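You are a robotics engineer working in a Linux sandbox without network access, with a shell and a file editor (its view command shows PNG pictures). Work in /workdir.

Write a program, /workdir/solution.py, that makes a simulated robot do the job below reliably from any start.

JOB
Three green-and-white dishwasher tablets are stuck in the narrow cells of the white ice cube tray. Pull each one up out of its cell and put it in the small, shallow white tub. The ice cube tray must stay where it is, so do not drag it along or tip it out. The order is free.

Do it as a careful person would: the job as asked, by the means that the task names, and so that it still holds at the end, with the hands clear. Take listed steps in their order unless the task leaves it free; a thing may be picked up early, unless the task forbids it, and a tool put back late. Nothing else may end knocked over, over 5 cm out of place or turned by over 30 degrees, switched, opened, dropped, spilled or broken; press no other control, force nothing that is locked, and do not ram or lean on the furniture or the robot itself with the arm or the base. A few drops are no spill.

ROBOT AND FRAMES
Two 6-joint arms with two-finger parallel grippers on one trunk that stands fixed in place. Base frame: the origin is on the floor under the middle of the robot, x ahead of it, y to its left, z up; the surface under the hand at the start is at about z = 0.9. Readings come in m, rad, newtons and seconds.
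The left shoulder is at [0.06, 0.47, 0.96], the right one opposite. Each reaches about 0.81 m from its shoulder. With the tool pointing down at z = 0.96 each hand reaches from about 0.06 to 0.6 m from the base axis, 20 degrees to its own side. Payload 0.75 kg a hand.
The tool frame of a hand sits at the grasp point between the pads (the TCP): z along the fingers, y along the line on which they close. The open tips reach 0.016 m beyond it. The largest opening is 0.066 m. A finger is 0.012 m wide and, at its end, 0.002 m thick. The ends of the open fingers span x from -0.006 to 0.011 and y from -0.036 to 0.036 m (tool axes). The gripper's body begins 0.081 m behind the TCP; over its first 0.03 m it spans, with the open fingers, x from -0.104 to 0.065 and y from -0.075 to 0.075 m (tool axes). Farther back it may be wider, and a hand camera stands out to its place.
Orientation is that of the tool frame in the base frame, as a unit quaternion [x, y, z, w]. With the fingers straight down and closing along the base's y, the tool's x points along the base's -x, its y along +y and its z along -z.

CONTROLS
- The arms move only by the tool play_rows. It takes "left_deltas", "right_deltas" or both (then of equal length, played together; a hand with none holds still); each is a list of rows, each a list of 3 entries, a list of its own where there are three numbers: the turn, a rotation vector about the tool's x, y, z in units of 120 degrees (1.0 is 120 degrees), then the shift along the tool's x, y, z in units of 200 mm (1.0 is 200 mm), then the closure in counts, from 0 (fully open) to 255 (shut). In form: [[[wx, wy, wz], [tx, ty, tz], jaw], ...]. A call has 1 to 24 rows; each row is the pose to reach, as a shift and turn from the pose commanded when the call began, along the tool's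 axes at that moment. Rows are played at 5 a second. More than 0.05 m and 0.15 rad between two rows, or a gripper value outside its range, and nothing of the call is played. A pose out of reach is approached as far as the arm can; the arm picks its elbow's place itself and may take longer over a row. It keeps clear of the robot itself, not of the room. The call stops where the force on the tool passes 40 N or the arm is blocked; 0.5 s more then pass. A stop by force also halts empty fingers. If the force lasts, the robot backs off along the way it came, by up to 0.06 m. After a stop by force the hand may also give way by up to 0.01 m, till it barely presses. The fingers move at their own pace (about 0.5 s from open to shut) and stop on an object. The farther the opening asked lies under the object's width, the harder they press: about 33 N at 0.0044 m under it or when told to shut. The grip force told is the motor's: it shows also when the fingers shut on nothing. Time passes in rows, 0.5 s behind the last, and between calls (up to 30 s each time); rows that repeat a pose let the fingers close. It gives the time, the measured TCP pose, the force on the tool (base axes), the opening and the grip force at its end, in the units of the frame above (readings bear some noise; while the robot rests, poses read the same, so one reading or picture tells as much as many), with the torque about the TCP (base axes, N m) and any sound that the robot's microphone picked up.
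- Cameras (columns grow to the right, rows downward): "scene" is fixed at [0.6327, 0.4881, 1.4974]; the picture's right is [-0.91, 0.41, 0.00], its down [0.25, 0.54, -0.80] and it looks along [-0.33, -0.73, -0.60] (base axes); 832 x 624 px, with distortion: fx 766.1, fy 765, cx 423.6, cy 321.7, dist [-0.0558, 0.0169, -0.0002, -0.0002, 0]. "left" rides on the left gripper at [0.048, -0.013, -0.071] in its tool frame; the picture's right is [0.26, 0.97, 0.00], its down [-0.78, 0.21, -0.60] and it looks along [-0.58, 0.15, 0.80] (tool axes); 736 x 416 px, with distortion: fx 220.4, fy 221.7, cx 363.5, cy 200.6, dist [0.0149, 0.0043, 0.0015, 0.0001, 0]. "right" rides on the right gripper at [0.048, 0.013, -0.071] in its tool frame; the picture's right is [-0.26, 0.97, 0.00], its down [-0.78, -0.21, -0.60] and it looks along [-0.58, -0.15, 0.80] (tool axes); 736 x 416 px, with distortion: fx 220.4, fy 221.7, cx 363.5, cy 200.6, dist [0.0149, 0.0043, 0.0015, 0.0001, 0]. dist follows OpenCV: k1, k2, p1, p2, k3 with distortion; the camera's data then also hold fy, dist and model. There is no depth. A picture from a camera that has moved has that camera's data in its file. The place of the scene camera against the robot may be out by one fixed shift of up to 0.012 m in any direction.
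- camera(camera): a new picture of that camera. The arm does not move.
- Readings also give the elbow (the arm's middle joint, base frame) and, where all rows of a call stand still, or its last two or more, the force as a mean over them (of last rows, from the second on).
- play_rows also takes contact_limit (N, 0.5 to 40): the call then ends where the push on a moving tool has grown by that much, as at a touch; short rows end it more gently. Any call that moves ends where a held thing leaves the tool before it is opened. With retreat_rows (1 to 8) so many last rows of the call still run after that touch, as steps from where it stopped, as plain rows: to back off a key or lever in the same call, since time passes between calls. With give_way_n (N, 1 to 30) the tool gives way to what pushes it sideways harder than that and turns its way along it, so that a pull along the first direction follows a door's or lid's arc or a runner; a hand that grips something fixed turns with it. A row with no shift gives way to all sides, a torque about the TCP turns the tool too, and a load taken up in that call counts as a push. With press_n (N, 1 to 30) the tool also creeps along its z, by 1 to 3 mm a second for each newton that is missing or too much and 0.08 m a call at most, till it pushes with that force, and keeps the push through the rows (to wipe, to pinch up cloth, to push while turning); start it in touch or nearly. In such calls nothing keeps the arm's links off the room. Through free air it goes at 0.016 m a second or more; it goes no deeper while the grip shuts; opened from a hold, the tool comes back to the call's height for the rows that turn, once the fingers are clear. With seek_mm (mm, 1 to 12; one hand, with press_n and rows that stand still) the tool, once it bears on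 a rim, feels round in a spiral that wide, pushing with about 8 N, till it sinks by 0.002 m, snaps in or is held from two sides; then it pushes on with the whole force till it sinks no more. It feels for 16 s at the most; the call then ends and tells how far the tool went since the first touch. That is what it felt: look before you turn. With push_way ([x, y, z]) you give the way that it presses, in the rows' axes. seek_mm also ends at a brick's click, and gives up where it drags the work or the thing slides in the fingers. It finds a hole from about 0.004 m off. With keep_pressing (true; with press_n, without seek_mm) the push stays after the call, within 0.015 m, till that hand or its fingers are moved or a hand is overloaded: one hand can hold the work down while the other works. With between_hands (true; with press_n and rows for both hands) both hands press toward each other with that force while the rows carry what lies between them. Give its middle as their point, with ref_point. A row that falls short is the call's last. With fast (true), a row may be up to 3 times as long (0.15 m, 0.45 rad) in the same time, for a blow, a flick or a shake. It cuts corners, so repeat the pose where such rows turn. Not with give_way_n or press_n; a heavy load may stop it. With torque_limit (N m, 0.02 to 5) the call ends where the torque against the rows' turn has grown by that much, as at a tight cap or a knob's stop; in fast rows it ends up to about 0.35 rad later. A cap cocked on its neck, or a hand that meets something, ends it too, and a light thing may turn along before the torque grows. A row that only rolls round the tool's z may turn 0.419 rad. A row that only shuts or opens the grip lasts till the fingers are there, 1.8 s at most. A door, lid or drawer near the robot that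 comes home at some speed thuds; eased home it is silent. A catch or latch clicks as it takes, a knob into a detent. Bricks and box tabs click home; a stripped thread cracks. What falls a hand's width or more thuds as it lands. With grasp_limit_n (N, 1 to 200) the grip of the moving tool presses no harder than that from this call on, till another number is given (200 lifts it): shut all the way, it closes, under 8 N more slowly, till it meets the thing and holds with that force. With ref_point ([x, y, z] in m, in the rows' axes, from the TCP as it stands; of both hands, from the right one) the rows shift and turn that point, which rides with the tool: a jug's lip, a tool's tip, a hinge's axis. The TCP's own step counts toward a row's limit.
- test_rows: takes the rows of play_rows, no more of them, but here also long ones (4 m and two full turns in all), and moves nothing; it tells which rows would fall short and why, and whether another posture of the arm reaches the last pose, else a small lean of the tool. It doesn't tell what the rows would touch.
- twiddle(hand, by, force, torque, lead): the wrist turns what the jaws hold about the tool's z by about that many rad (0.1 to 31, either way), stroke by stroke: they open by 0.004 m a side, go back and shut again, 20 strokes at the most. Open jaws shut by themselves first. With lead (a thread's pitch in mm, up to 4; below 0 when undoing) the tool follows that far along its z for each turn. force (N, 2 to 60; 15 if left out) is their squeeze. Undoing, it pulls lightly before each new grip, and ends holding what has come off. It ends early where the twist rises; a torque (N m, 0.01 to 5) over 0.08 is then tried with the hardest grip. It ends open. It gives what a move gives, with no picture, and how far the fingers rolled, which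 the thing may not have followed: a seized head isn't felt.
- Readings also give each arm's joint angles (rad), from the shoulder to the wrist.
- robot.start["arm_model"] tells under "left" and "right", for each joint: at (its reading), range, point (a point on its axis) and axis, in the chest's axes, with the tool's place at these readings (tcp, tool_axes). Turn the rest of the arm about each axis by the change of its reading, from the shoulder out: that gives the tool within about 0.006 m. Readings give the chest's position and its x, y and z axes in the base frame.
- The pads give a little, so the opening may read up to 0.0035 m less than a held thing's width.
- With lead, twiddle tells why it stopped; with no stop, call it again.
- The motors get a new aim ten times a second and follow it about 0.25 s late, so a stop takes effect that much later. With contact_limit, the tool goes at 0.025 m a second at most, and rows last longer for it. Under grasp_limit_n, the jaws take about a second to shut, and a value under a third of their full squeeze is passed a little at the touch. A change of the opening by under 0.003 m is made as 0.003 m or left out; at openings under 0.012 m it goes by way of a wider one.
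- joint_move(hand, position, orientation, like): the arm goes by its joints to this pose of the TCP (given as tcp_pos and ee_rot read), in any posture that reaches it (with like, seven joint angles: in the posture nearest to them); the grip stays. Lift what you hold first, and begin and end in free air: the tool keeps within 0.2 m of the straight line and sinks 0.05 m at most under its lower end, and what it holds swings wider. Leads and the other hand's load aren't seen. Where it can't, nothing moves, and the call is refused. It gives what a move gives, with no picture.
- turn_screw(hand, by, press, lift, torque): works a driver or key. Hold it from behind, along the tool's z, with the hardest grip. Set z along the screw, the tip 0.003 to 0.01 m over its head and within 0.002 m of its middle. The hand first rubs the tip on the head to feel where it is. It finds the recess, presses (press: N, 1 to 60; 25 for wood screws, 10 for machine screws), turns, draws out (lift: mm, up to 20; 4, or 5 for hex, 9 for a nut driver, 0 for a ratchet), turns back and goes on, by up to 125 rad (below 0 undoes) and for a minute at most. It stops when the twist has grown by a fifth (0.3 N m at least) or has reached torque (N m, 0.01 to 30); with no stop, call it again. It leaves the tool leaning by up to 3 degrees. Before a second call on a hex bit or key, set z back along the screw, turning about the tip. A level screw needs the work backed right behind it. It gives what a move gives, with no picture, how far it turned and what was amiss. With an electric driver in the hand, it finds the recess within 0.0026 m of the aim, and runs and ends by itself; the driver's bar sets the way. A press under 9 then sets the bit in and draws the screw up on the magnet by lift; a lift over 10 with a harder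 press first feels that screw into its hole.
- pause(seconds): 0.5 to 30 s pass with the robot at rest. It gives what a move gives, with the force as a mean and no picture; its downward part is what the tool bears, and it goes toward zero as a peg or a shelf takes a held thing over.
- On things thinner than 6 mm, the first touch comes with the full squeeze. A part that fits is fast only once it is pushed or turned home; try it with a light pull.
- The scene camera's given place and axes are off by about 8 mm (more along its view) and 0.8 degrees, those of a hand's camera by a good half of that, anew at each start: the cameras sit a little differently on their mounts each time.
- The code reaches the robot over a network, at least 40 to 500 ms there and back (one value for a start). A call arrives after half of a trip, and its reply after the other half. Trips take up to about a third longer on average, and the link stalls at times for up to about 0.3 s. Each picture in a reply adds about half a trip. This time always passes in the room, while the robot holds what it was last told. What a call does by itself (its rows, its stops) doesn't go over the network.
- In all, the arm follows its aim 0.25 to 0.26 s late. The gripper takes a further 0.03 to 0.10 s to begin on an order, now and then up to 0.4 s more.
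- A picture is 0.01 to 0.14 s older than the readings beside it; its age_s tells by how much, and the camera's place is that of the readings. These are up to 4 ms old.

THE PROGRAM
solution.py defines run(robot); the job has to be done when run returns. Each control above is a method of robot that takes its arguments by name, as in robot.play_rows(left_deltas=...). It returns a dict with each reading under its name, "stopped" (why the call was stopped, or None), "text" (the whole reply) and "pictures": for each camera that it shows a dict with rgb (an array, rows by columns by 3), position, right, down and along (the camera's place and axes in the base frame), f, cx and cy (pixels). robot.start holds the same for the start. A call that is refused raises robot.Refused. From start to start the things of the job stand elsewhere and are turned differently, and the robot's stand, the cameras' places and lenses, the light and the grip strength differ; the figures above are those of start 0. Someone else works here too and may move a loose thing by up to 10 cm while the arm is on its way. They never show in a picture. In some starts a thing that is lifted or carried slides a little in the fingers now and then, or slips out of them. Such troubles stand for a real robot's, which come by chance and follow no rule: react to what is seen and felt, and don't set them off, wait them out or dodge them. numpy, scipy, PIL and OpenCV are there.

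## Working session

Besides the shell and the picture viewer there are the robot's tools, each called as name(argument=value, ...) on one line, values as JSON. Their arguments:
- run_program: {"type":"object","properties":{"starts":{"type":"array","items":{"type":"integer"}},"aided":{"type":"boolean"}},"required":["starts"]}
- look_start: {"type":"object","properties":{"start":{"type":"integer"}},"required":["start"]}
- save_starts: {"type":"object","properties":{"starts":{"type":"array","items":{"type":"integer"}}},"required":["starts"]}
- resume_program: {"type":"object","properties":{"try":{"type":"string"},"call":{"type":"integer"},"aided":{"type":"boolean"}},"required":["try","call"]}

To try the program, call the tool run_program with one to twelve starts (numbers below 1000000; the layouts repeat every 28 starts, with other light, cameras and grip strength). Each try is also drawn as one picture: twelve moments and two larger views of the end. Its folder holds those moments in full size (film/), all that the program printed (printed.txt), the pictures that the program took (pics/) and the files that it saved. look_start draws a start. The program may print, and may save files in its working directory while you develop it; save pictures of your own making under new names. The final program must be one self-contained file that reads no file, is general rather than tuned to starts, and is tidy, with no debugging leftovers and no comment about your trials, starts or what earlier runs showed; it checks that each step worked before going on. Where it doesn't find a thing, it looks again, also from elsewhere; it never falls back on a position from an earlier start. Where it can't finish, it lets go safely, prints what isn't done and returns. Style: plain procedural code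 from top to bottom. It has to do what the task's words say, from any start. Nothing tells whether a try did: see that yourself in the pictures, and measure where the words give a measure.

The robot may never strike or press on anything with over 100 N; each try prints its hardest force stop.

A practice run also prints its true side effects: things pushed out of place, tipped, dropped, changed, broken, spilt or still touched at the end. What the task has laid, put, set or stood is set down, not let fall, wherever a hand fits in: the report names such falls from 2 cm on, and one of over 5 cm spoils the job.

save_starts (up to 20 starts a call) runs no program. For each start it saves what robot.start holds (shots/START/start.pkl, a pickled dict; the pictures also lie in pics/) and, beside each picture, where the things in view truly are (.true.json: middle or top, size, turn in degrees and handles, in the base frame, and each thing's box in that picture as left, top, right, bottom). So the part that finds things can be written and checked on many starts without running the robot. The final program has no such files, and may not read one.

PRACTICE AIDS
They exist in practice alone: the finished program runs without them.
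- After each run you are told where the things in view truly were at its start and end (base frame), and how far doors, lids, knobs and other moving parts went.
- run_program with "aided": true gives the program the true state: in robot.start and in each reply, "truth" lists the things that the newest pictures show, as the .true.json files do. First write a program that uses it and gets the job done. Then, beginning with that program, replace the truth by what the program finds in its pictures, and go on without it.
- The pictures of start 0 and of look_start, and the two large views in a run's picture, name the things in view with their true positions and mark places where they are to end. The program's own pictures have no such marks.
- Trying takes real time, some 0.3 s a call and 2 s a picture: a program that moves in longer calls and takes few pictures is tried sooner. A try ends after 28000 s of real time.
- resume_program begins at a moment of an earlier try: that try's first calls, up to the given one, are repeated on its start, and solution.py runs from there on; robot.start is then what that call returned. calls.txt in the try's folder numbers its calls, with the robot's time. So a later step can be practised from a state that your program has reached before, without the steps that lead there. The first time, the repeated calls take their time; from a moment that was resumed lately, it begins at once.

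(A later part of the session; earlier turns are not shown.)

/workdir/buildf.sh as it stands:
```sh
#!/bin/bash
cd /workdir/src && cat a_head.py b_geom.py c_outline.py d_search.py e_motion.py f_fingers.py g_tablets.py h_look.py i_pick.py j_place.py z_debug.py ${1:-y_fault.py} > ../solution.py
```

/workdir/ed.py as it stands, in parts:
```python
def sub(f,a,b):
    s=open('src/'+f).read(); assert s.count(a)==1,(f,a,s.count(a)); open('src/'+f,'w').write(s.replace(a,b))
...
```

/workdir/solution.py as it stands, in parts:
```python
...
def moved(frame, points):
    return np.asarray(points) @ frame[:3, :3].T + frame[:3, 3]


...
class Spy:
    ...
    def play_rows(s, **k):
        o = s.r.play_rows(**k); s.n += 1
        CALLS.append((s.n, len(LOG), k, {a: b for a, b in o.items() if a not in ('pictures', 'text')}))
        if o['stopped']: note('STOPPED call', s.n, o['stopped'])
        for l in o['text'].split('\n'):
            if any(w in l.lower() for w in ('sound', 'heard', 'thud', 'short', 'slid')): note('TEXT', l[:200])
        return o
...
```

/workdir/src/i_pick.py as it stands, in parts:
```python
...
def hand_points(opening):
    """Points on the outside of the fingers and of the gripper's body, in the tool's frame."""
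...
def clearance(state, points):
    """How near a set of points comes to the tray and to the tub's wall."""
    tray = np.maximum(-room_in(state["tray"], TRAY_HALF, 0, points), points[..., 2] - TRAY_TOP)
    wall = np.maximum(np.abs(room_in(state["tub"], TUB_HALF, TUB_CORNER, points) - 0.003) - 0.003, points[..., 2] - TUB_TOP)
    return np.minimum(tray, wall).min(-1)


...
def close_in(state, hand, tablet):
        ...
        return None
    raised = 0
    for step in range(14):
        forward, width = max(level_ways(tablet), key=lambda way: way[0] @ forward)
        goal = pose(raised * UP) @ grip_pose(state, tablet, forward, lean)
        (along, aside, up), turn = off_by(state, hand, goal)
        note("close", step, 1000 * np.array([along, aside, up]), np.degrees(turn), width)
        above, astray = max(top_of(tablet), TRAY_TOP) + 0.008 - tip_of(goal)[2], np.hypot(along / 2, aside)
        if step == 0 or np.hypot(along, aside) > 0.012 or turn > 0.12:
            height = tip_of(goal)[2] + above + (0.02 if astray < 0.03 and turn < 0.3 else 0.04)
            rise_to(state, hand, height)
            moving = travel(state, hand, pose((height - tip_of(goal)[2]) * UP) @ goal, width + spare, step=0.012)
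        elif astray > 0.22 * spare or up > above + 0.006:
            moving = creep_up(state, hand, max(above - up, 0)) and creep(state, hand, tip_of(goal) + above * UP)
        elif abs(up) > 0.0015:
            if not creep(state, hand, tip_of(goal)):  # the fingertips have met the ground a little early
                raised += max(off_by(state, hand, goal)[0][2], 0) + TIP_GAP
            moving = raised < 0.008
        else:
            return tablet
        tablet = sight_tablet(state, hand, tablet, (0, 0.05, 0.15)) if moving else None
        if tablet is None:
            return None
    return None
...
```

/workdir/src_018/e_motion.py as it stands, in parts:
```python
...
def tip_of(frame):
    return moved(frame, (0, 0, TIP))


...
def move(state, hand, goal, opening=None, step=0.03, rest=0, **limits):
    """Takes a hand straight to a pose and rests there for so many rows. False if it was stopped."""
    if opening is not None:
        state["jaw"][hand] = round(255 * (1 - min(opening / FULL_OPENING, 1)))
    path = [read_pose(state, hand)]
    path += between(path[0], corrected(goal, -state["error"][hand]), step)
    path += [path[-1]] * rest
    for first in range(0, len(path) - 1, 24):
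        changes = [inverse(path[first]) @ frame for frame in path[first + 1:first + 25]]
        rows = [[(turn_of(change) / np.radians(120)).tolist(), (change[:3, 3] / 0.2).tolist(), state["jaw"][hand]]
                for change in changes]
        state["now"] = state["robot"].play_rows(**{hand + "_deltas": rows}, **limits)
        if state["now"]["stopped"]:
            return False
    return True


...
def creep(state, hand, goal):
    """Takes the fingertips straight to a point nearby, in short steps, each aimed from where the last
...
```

```bash
cd /workdir && cat src/c_outline.py src/d_search.py src/g_tablets.py; cat brief.py notes.py
```

```text
# ---------------------------------------------------------------- outlines

DARK, WASHED_OUT = 55, 242  # the robot is darker than the first; above the second no edge shows
PLAIN, FAINT, FOOT = range(3)  # kinds of edges; either side of a faint one may be the brighter


def line_edge(start, end, bright, kind=PLAIN):
    """Rows of an outline along a straight edge: point, tangent, the way to its bright side, kind."""
    start, end = np.array(start, float), np.array(end, float)
    points = np.linspace(start, end, int(length(end - start) / 0.004) + 2)
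    return np.column_stack([points, np.tile([*unit(end - start), *bright, kind], (len(points), 1))])


def box_edges(middle, half, corner, outward, kind=PLAIN):
    """The sides of a level rectangle without its corners, bright outside (1) or inside (-1)."""
    x, y = half
    sides = []
    for s in (-1, 1):
        sides.append(line_edge((s * x, corner - y, 0), (s * x, y - corner, 0), (s * outward, 0, 0), kind))
        sides.append(line_edge((corner - x, s * y, 0), (x - corner, s * y, 0), (0, s * outward, 0), kind))
    rows = np.vstack(sides)
    rows[:, :3] += middle
    return rows


def tub_edges(inset, outward, level=0.0, kind=PLAIN):
    """An edge that runs all round the tub, with its round corners."""
    rows = [box_edges((0, 0, level), np.subtract(TUB_HALF, inset), TUB_CORNER - inset, outward, kind)]
    for angle in np.radians(np.arange(11.25, 360, 22.5)):
        way = np.array([np.cos(angle), np.sin(angle), 0])
        centre = np.sign(way) * (TUB_HALF[0] - TUB_CORNER, TUB_HALF[1] - TUB_CORNER, 0) + level * UP
        rows.append([[*(centre + (TUB_CORNER - inset) * way), -way[1], way[0], 0, *(outward * way), kind]])
    return np.vstack(rows)


TRAY_OUTLINE = np.vstack([box_edges(cell, CELL_HALF, 0.003, 1) for cell in CELLS]
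                         + [box_edges((0, 0, 0), TRAY_HALF, 0.012, -1, FAINT)])
TUB_OUTLINE = np.vstack([tub_edges(0, -1), tub_edges(TUB_WALL, 1), tub_edges(TUB_TAPER, -1, COUNTER - TUB_TOP, FOOT)])


def find_edges(picture, frame, outline, reach, contrast):
    """Looks for each point of an outline across its edge, up to reach pixels away. The frame is
    given in the camera's. Returns the pixels expected, the normals, the shifts found, their
    weights (0: no edge), and which points are shown: in the picture, clear of the black robot,
    not washed out and, if they lie at a foot, on the camera's side."""
    points = moved(frame, outline[:, :3])
    pixels = project(picture, points)
    along = unit(project(picture, points + 1e-4 * outline[:, 3:6] @ frame[:3, :3].T) - pixels)
    across = along[:, ::-1] * (1, -1)
    to_bright = project(picture, points + 1e-4 * outline[:, 6:9] @ frame[:3, :3].T) - pixels
    across *= np.sign((across * to_bright).sum(1))[:, None]

    steps = np.arange(-reach - 1, reach + 1.01, 0.5)
    line = pixels[:, None] + steps[:, None] * across[:, None]
    profile = np.mean([sample(brightness(picture), line + k * along[:, None]) for k in (-1.5, -0.5, 0.5, 1.5)], 0)
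    rise = (profile[:, 2:] - profile[:, :-2]) / (profile.max(1, keepdims=True) + 20)
    rise = np.where(outline[:, 9:] == FAINT, np.abs(rise), rise)
    before, here, after, steps = rise[:, :-2], rise[:, 1:-1], rise[:, 2:], steps[2:-2]
    merit = np.clip(here / contrast, 0, 3) * np.exp(-0.5 * (steps / reach) ** 2) * (here > before) * (here >= after)
    best = np.arange(len(outline)), merit.argmax(1)
    bend = np.minimum(before[best] - 2 * here[best] + after[best], -1e-6)
    shifts = steps[best[1]] + np.clip(0.25 * (before[best] - after[best]) / bend, -0.25, 0.25)
    facing = (outline[:, 9] != FOOT) | ((unit(points) * (outline[:, 6:9] @ frame[:3, :3].T)).sum(1) > 0.2)
    shown = in_view(picture, pixels) & facing & (profile.max(1) > DARK) & (profile.min(1) < WASHED_OUT)
    weights = np.clip(here[best] / contrast, 0, 1) * (merit[best] > 0.15) * shown
    return pixels, across, shifts, weights, shown


def fit_outline(picture, guess, outline, spread, contrast, reaches=(8, 6, 4, 3, 2, 1.5)):
    """Refines a frame (in the camera's) till its outline lies on the picture's edges. The spread
    tells how far the guess may be off: three turns, three shifts. Returns the frame, the share
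    of the points shown that lie on an edge, and the share of all points that are shown."""
    frame, spread = guess, np.array(spread)
    nudges = [pose(change[3:], change[:3]) for change in 1e-5 * np.eye(6)]
    for reach in reaches:
        pixels, across, shifts, weights, _ = find_edges(picture, frame, outline, reach, contrast)
        found = pixels + across * shifts[:, None]
        weights = weights * np.where(outline[:, 9] == FAINT, 0.3, 1)
        for _ in range(3):
            now = project(picture, moved(frame, outline[:, :3]))
            misses = ((found - now) * across).sum(1)
            slopes = np.column_stack([((project(picture, moved(frame @ nudge, outline[:, :3])) - now) * across).sum(1)
                                      for nudge in nudges]) / 1e-5
            trust = weights / (1 + (misses / (0.5 * reach)) ** 2) ** 2 / reach ** 2
            drift = inverse(guess) @ frame
            change = np.linalg.solve(slopes.T @ (slopes * trust[:, None]) + np.diag(spread ** -2.0),
                                     slopes.T @ (trust * misses) - np.r_[turn_of(drift), drift[:3, 3]] / spread ** 2)
            frame = frame @ pose(change[3:], change[:3])
    _, _, shifts, weights, shown = find_edges(picture, frame, outline, 2, contrast)
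    on_edge = (weights > 0.3) & (np.abs(shifts) < 1.0)
    return frame, on_edge.sum() / max(shown.sum(), 1), shown.mean()


# ---------------------------------------------------------------- finding the tray and the tub

def level_grid(middle, radius, height, step):
    """A square of points at one height, x along its columns and y along its rows."""
    steps = np.arange(-round(radius / step), round(radius / step) + 1) * step
    x, y = np.meshgrid(middle[0] + steps, middle[1] + steps)
    return np.dstack([x, y, np.full_like(x, height)])


def top_view(picture, image, grid):
    """An image that belongs to the picture, as it falls on the points of a grid."""
    pixels = project(picture, moved(inverse(picture["camera"]), grid))
    return sample(image, pixels) * in_view(picture, pixels)


def shifted(image, x, y):
    """A top view read this far off along x and y."""
    return np.roll(image, (-round(y / GRID), -round(x / GRID)), (0, 1))


def side_scores(evidence, half_length):
    """Evidence for an edge along the columns, as its mean over a side's length, with some slack."""
    mean = cv2.blur(evidence, (1, 2 * round(half_length / GRID) + 1))
    return cv2.dilate(mean, np.ones((1, 3), np.uint8))


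def tray_scores(view):
    """How well each place of a top view fits the middle of a tray that lies along its rows."""
    cell = 0
    for image, (half, other), back in ((view, CELL_HALF, np.asarray), (view.T, CELL_HALF[::-1], np.transpose)):
        rise = np.tanh(cv2.Sobel(image, cv2.CV_32F, 1, 0) / 0.25)
        cell = cell + back(shifted(side_scores(rise, other), half, 0) + shifted(side_scores(-rise, other), -half, 0))
    return sum(shifted(cell, x, y) for x, y, _ in CELLS) / (4 * len(CELLS))


def tub_scores(view):
    """The same for the tub, whose rim shows as a thin bright line."""
    sides = []
    for image, (half, other), back in ((view, TUB_HALF, np.asarray), (view.T, TUB_HALF[::-1], np.transpose)):
        image = cv2.blur(image, (1, 5))
        over = image - shifted(image, 2 * GRID, 0), image - shifted(image, -2 * GRID, 0)
        ridge = side_scores(np.tanh(np.maximum(np.minimum(*over) + 0.1 * np.maximum(*over), 0) / 0.03), other - 0.008)
        sides += [back(shifted(ridge, s * (half - TUB_WALL / 2), 0)) for s in (-1, 1)]
    return np.mean(np.sqrt(np.maximum(sides, 0)), 0)


def candidates(picture, scores, height, middle, radius, tray=None):
    """The likeliest level poses at this height, around this middle and, if given, beside this tray."""
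    grid = level_grid(middle, radius + TRAY_HALF[0], height, GRID)
    view, size = top_view(picture, np.log(brightness(picture) + 20), grid), len(grid)
    offsets = grid - grid[size // 2, size // 2]
    bright = cv2.blur(np.float32(view > np.log(DARK + 20)), (40, 40)) > 0.2
    allowed = np.float32((length(offsets) < radius) & (grid[..., 0] > COUNTER_EDGE) & bright)
    if tray is not None:
        allowed *= room_in(tray, TRAY_HALF, 0, grid) < -0.035
    found = []
    for degrees in range(0, 180, 3):
        turn = cv2.getRotationMatrix2D((size // 2, size // 2), degrees, 1)
        score = scores(cv2.warpAffine(view, turn, (size, size))) * cv2.warpAffine(allowed, turn, (size, size))
        frame = pose(grid[size // 2, size // 2], np.radians(degrees) * UP)
        for _ in range(3):
            _, best, _, (column, row) = cv2.minMaxLoc(score)
            found.append((best, frame @ pose(offsets[row, column])))
            cv2.circle(score, (column, row), round(0.02 / GRID), 0, -1)
    kept = []
    for _, frame in sorted(found, key=lambda entry: -entry[0]):
        if not any(distance(frame, other) < 0.02 and abs(frame[:3, 0] @ other[:3, 0]) > 0.97 for other in kept):
            kept.append(frame)
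    return kept[:8]


# ---------------------------------------------------------------- finding the tablets

def green_image(picture):
    """1 where the picture is clearly greener than its whites, else 0."""
    red, green, blue = cv2.GaussianBlur(picture["rgb"].astype(np.float32), (0, 0), 0.6).transpose(2, 0, 1)
    lit = (red > 100) & (red < 240)
    cast = np.percentile(green[lit] / red[lit], 90) if lit.any() else 1
    return ((green - cast * red > 0.06 * (green + red + 40)) & (green > blue) & (red < 220)).astype(np.float32)


def zones_of(state, points):
    """What lies under each point: the counter, the tub, the tray's top or one of its cells."""
    zones = np.full(points.shape[:-1], ON_COUNTER)
    zones[room_in(state["tub"], TUB_HALF, TUB_CORNER, points) > 0] = IN_TUB
    zones[room_in(state["tray"], TRAY_HALF, 0, points) > 0] = ON_TRAY
    for number, cell in enumerate(CELLS):
        zones[room_in(state["tray"] @ pose(cell), CELL_HALF, 0, points) > 0] = number
    return zones


def zone_of(state, tablet):
    return zones_of(state, tablet[None, :3, 3])[0]


def top_of(tablet):
    return tablet[2, 3] + np.abs(tablet[2, :3]) @ TABLET_HALF


def overlaps(state, picture, tablets, points, green):
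    """For each of these poses of a tablet, how well the green that it would show matches the
    green seen (0 to 1). The points lie at the height of the rims, which hide what is under them."""
    eye = picture["camera"][:3, 3]
    eyes = ((eye - tablets[:, None, :3, 3]) @ tablets[:, :3, :3]).astype(np.float32)
    rays = ((points - eye) @ tablets[:, :3, :3]).astype(np.float32) + 1e-9
    half = np.float32(TABLET_HALF - 0.0005)
    enter, leave = ((-half * np.sign(rays) - eyes) / rays).max(-1), ((half * np.sign(rays) - eyes) / rays).min(-1)
    open_to_view = (enter < 1) | (zones_of(state, points) == zones_of(state, tablets[:, None, :3, 3]))
    shown = (enter < leave) & open_to_view & (eyes[..., 0] + enter * rays[..., 0] > GREEN_FROM)
    return ((shown & green).sum(1) + 8) / ((shown | green).sum(1) + 8)


def silhouettes(picture, tablets):
    """For each of these poses of a tablet, how much of its silhouette lies on a change of colour (0 to 1)."""
    if "tints" not in picture:
        colours = np.log(cv2.GaussianBlur(np.float32(picture["rgb"]), (0, 0), 0.6) + 20)
        picture["tints"] = np.dstack([colours[..., 1], 2.5 * (colours[..., 2] - colours[..., 0])])
    frames, outward = inverse(picture["camera"]) @ tablets, np.trunc(TABLET_EDGES)
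    eyes = -frames[:, None, :3, 3] @ frames[:, :3, :3]
    on_silhouette = (eyes * outward > TABLET_HALF).sum(-1) == 1
    weights = on_silhouette * length(np.cross(unit(eyes), TABLET_HALF * (outward == 0)))
    inner, outer = (sample(picture["tints"], project(picture, frames[:, None, :3, 3] + points @ frames[:, :3, :3].transpose(0, 2, 1)))
                    for points in (TABLET_EDGES * TABLET_HALF + rim * outward for rim in (-0.0018, 0.001)))
    return (np.tanh(length(inner - outer) / 0.15) * weights).sum(1) / weights.sum(1)


def likelihoods(state, picture, tablets, points, green):
    """How well each pose explains the green and the edges seen. A tablet doesn't stick in the tub's
    wall, and it is likely to be about where one has been put."""
    corners = tablets[:, None, :3, 3] + TABLET_POINTS @ tablets[:, :3, :3].transpose(0, 2, 1)
    room = room_in(state["tub"], TUB_HALF, TUB_CORNER, corners)
    in_wall = np.maximum(np.minimum(TUB_WALL - room.min(1), room.max(1)), 0)
    near = [np.exp(-(length((tablets - state["tub"] @ put)[:, :2, 3]) / 0.018) ** 2) for put in state["put"]]
    weights = 0.1 + silhouettes(picture, tablets) - 30 * in_wall + 0.15 * np.max(near + [0 * in_wall], 0)
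    return weights * (0.15 + 0.85 * overlaps(state, picture, tablets, points, green))


def fit_in_cell(state, picture, points, green):
    """The tablet, upright in a cell, that best explains a green patch, and its overlap."""
    patch = moved(inverse(state["tray"]), points[green].mean(0))
    centre = (0, 0, FLOOR + TABLET_HALF[2] - TRAY_TOP)
    tablets = np.array([state["tray"] @ pose(cell + centre + (x, y, 0), turn * UP)
                        for cell in CELLS[np.argsort(length(CELLS - patch))[:2]] for turn in (0, np.pi)
                        for x in np.arange(-0.007, 0.0071, 0.001) for y in np.arange(-0.006, 0.0061, 0.002)])
    scores = overlaps(state, picture, tablets, points, green)
    return tablets[scores.argmax()], scores.max()


def loose_guesses(picture, patch, floor):
    """Poses in which a tablet that stands or lies on a floor of this height shows its green at this point,
    in whole or with its foot hidden."""
    eye, tablets = picture["camera"][:3, 3], []
    layer = np.array([(TABLET_HALF[0] - GREEN_FROM) / 2, *TABLET_HALF[1:]])
    for tipped in ((0, 0, 0), (1, 0, 0), (0, 1, 0), (0, -1, 0)):
        for turn in np.radians(np.arange(0, 360, 15)):
            axes = pose(turn=turn * UP) @ pose(turn=np.pi / 2 * np.array(tipped))
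            view = np.maximum((eye - patch) @ axes[:3, :3], (1e-6, -9, -9))
            green = moved(axes, view / (np.abs(view) @ (1 / layer)) + (GREEN_FROM + layer[0], 0, 0))
            height = floor + np.abs(axes[2, :3]) @ TABLET_HALF
            for level in height + green[2] + np.array([0, 0.008]):
                seen = eye + (patch - eye) * (level - eye[2]) / (patch[2] - eye[2])
                tablets.append(pose((*(seen - green)[:2], height)) @ axes)
    return np.array(tablets)


def climb(tablets, score):
    """Slides and turns the best of these poses till one scores highest. Returns it and its score."""
    scores = score(tablets)
    for keep, step in ((64, 4), (32, 3), (16, 2), (12, 2), (8, 2), (8, 1), (6, 1), (4, 1), (4, 0.5), (2, 0.5)):
        best = np.argsort(-scores)[:keep]
        tablets, scores = tablets[best], scores[best]
        for change in step * np.vstack([np.eye(3), -np.eye(3)]):
            trials = tablets.copy()
            trials[:, :3, :3] = pose(turn=0.05 * change[2] * UP)[:3, :3] @ tablets[:, :3, :3]
            trials[:, :2, 3] += 0.001 * change[:2]
            trial_scores = score(trials)
            better = trial_scores > scores
            tablets[better], scores[better] = trials[better], trial_scores[better]
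    return tablets[scores.argmax()], scores.max()


def find_tablets(state, picture, middle, radius):
    """The poses of the tablets that a picture shows around this middle."""
    grid = level_grid(middle, radius, TRAY_TOP, 0.001)
    green = top_view(picture, green_image(picture), grid) > 0.5
    _, patches, boxes, _ = cv2.connectedComponentsWithStats(cv2.dilate(np.uint8(green), np.ones((5, 5))))
    tablets = []
    for number, (left, top, width, height, _) in enumerate(boxes[1:], 1):
        window = np.s_[max(top - 6, 0):top + height + 6, max(left - 6, 0):left + width + 6]
        points, patch = grid[window].reshape(-1, 3), (green & (patches == number))[window].ravel()
        if patch.sum() < 25 or max(width, height) > 90:
            continue
        zone = zones_of(state, points[patch].mean(0)[None])[0]
        fit = fit_in_cell(state, picture, points, patch) if zone >= ON_TRAY else (None, 0)
        if fit[1] < 0.55:
            floors = {ON_COUNTER: [COUNTER], IN_TUB: [FLOOR]}.get(zone, [FLOOR, TRAY_TOP])
            guesses = [loose_guesses(picture, points[patch].mean(0), floor) for floor in floors]
            loose = [climb(guess, lambda poses: likelihoods(state, picture, poses, points, patch)) for guess in guesses]
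            fit = max([(fit[0], 1.5 * fit[1])] + loose, key=lambda entry: entry[1])
        if fit[1] > 0.3:
            tablets.append(fit[0])
            if "dbg" in state: state["dbg"].append((zone, fit[1]))
    return tablets


def follow_tablet(picture, tablet):
    """Finds a loose tablet, or none, near where it was. It may show no green, so its silhouette has to do."""
    spots = level_grid((0, 0), 0.018, 0, 0.002).reshape(-1, 3)
    guesses = [pose(spot) @ turned(tablet, tablet[:3, 3], turn * UP) for turn in (-0.15, 0, 0.15) for spot in spots]
    tablet, score = climb(np.array(guesses), lambda poses: silhouettes(picture, poses))
    note("follow", score)
    return [tablet] if score > 0.85 else []
"""python3 brief.py RUN: one line per attempt"""
from dev import *
import sys,re
for d in sys.argv[1:]:
    L=loadlog('runs/'+d);print('==',d);out=''
    for l in open('runs/%s/notes.txt'%d):
        m=re.match(r'\[(-?\d+)\]\s+(.*)',l)
        if not m: out+=l;continue
        i=int(m[1]);t=re.sub(r'\s+',' ',m[2]).replace('[ ','[').replace(' ]',']');w=t.split()
        if w[0]=='attempt':
            p=np.array([float(x) for x in t.split('[')[1].split(']')[0].split()])
            T=min(tr(L[i],'dishwasher tablet'),key=lambda e:length(1000*np.array(e['centre'])-p),default=None)
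            out+='\n[%d] %s %s %s'%(i,w[1],w[2][0],p.round())+(' true %s tilt %d:'%((1000*np.array(T['centre'])).round(),T['tilt']) if T else '')
        elif w[0]=='close': out+=' c%s'%w[1]+('w%d'%(1000*float(w[-1])) if w[1]=='0' else '')
        elif w[0]=='shut': out+=' [%d]shut %.1f'%(i,1000*float(w[1]))
        elif w[0] in('FAULT','STOPPED','TEXT'): out+=' '+t[:22]
        elif w[0] in('lift','line','still','release'): out+=' '+w[0]
        elif w[0]=='counted': out+=' counted '+w[1]
        elif w[0]=='survey' and w[1]!='scene': out+=' sv-'+w[1][0]
    print(out)
"""compact notes: python3 nt.py run [from to]"""
import sys,re
d=sys.argv[1];a,b=(int(sys.argv[2]),int(sys.argv[3])) if len(sys.argv)>3 else (0,999)
out=[];cur=None;kind=None
for l in open('runs/%s/notes.txt'%d):
    m=re.match(r'\[(-?\d+)\]\s+(.*)',l)
    if not m: print(l.rstrip());continue
    i=int(m[1]);t=re.sub(r'\s+',' ',m[2]).replace('[ ','[').replace(' ]',']').replace('np.float64','')
    if not a<=i<=b: continue
    if i!=cur: out.append('\n[%d]'%i);cur=i;kind=None
    if t.startswith('creep'):
        v=[float(x) for x in t.split('[')[1].split(']')[0].split()]
        if '-v' in sys.argv: out.append(('~ ' if kind!='c' else '')+'%.0f/%.0f/%.0f'%tuple(v))
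        else: out.append(('~z ' if kind!='c' else '')+'%.0f'%v[2])
        kind='c'
    elif t.startswith('locate'):
        w=t.split();out.append('%s:%s:%.2f'%(w[1],w[2][0],float(w[4])));kind='l'
    else: out.append('| '+t[:90]);kind='t'
print(' '.join(out))
```

```bash
cd /workdir && python3 - <<'EOF'
from ed import *
sub('i_pick.py','''        if step == 0 or np.hypot(along, aside) > 0.012 or turn > 0.12:''','''        if clearance(state, moved(goal, hand_points(width + spare))) < -0.005:
            return None
        if step == 0 or np.hypot(along, aside) > 0.012 or turn > 8.5 * spare:''')
sub('i_pick.py','''            if not creep(state, hand, tip_of(goal)):  # the fingertips have met the ground a little early''','''            if not creep(state, hand, tip_of(goal)) and up > 0:  # the fingertips have met the ground a little early''')
sub('e_motion.py','''        state["now"] = state["robot"].play_rows(**{hand + "_deltas": rows}, **limits)
''','''        try:
            state["now"] = state["robot"].play_rows(**{hand + "_deltas": rows}, **limits)
        except state["robot"].Refused:
            return False
''')
EOF
./build.sh && tail -5 solution.py && ls runs | tail -3
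```

```text
    except Exception: print(traceback.format_exc()[-700:]); TXT.append(traceback.format_exc())
    print('pics', len(LOG), 'attempts', sum('attempt' in t for t in TXT), 'stops', sum('STOPPED' in t for t in TXT), 'cpu %.0f' % (time.process_time() - t0))
    open('notes.txt', 'w').write('\n'.join(TXT) + '\n')
    for l in LOG: l['pic']['rgb'] = cv2.imencode('.png', l['pic']['rgb'])[1]
    pickle.dump(LOG, open('log.pkl', 'wb')); pickle.dump(CALLS, open('calls.pkl', 'wb'))
019_start312
019_start313
019_start315
```

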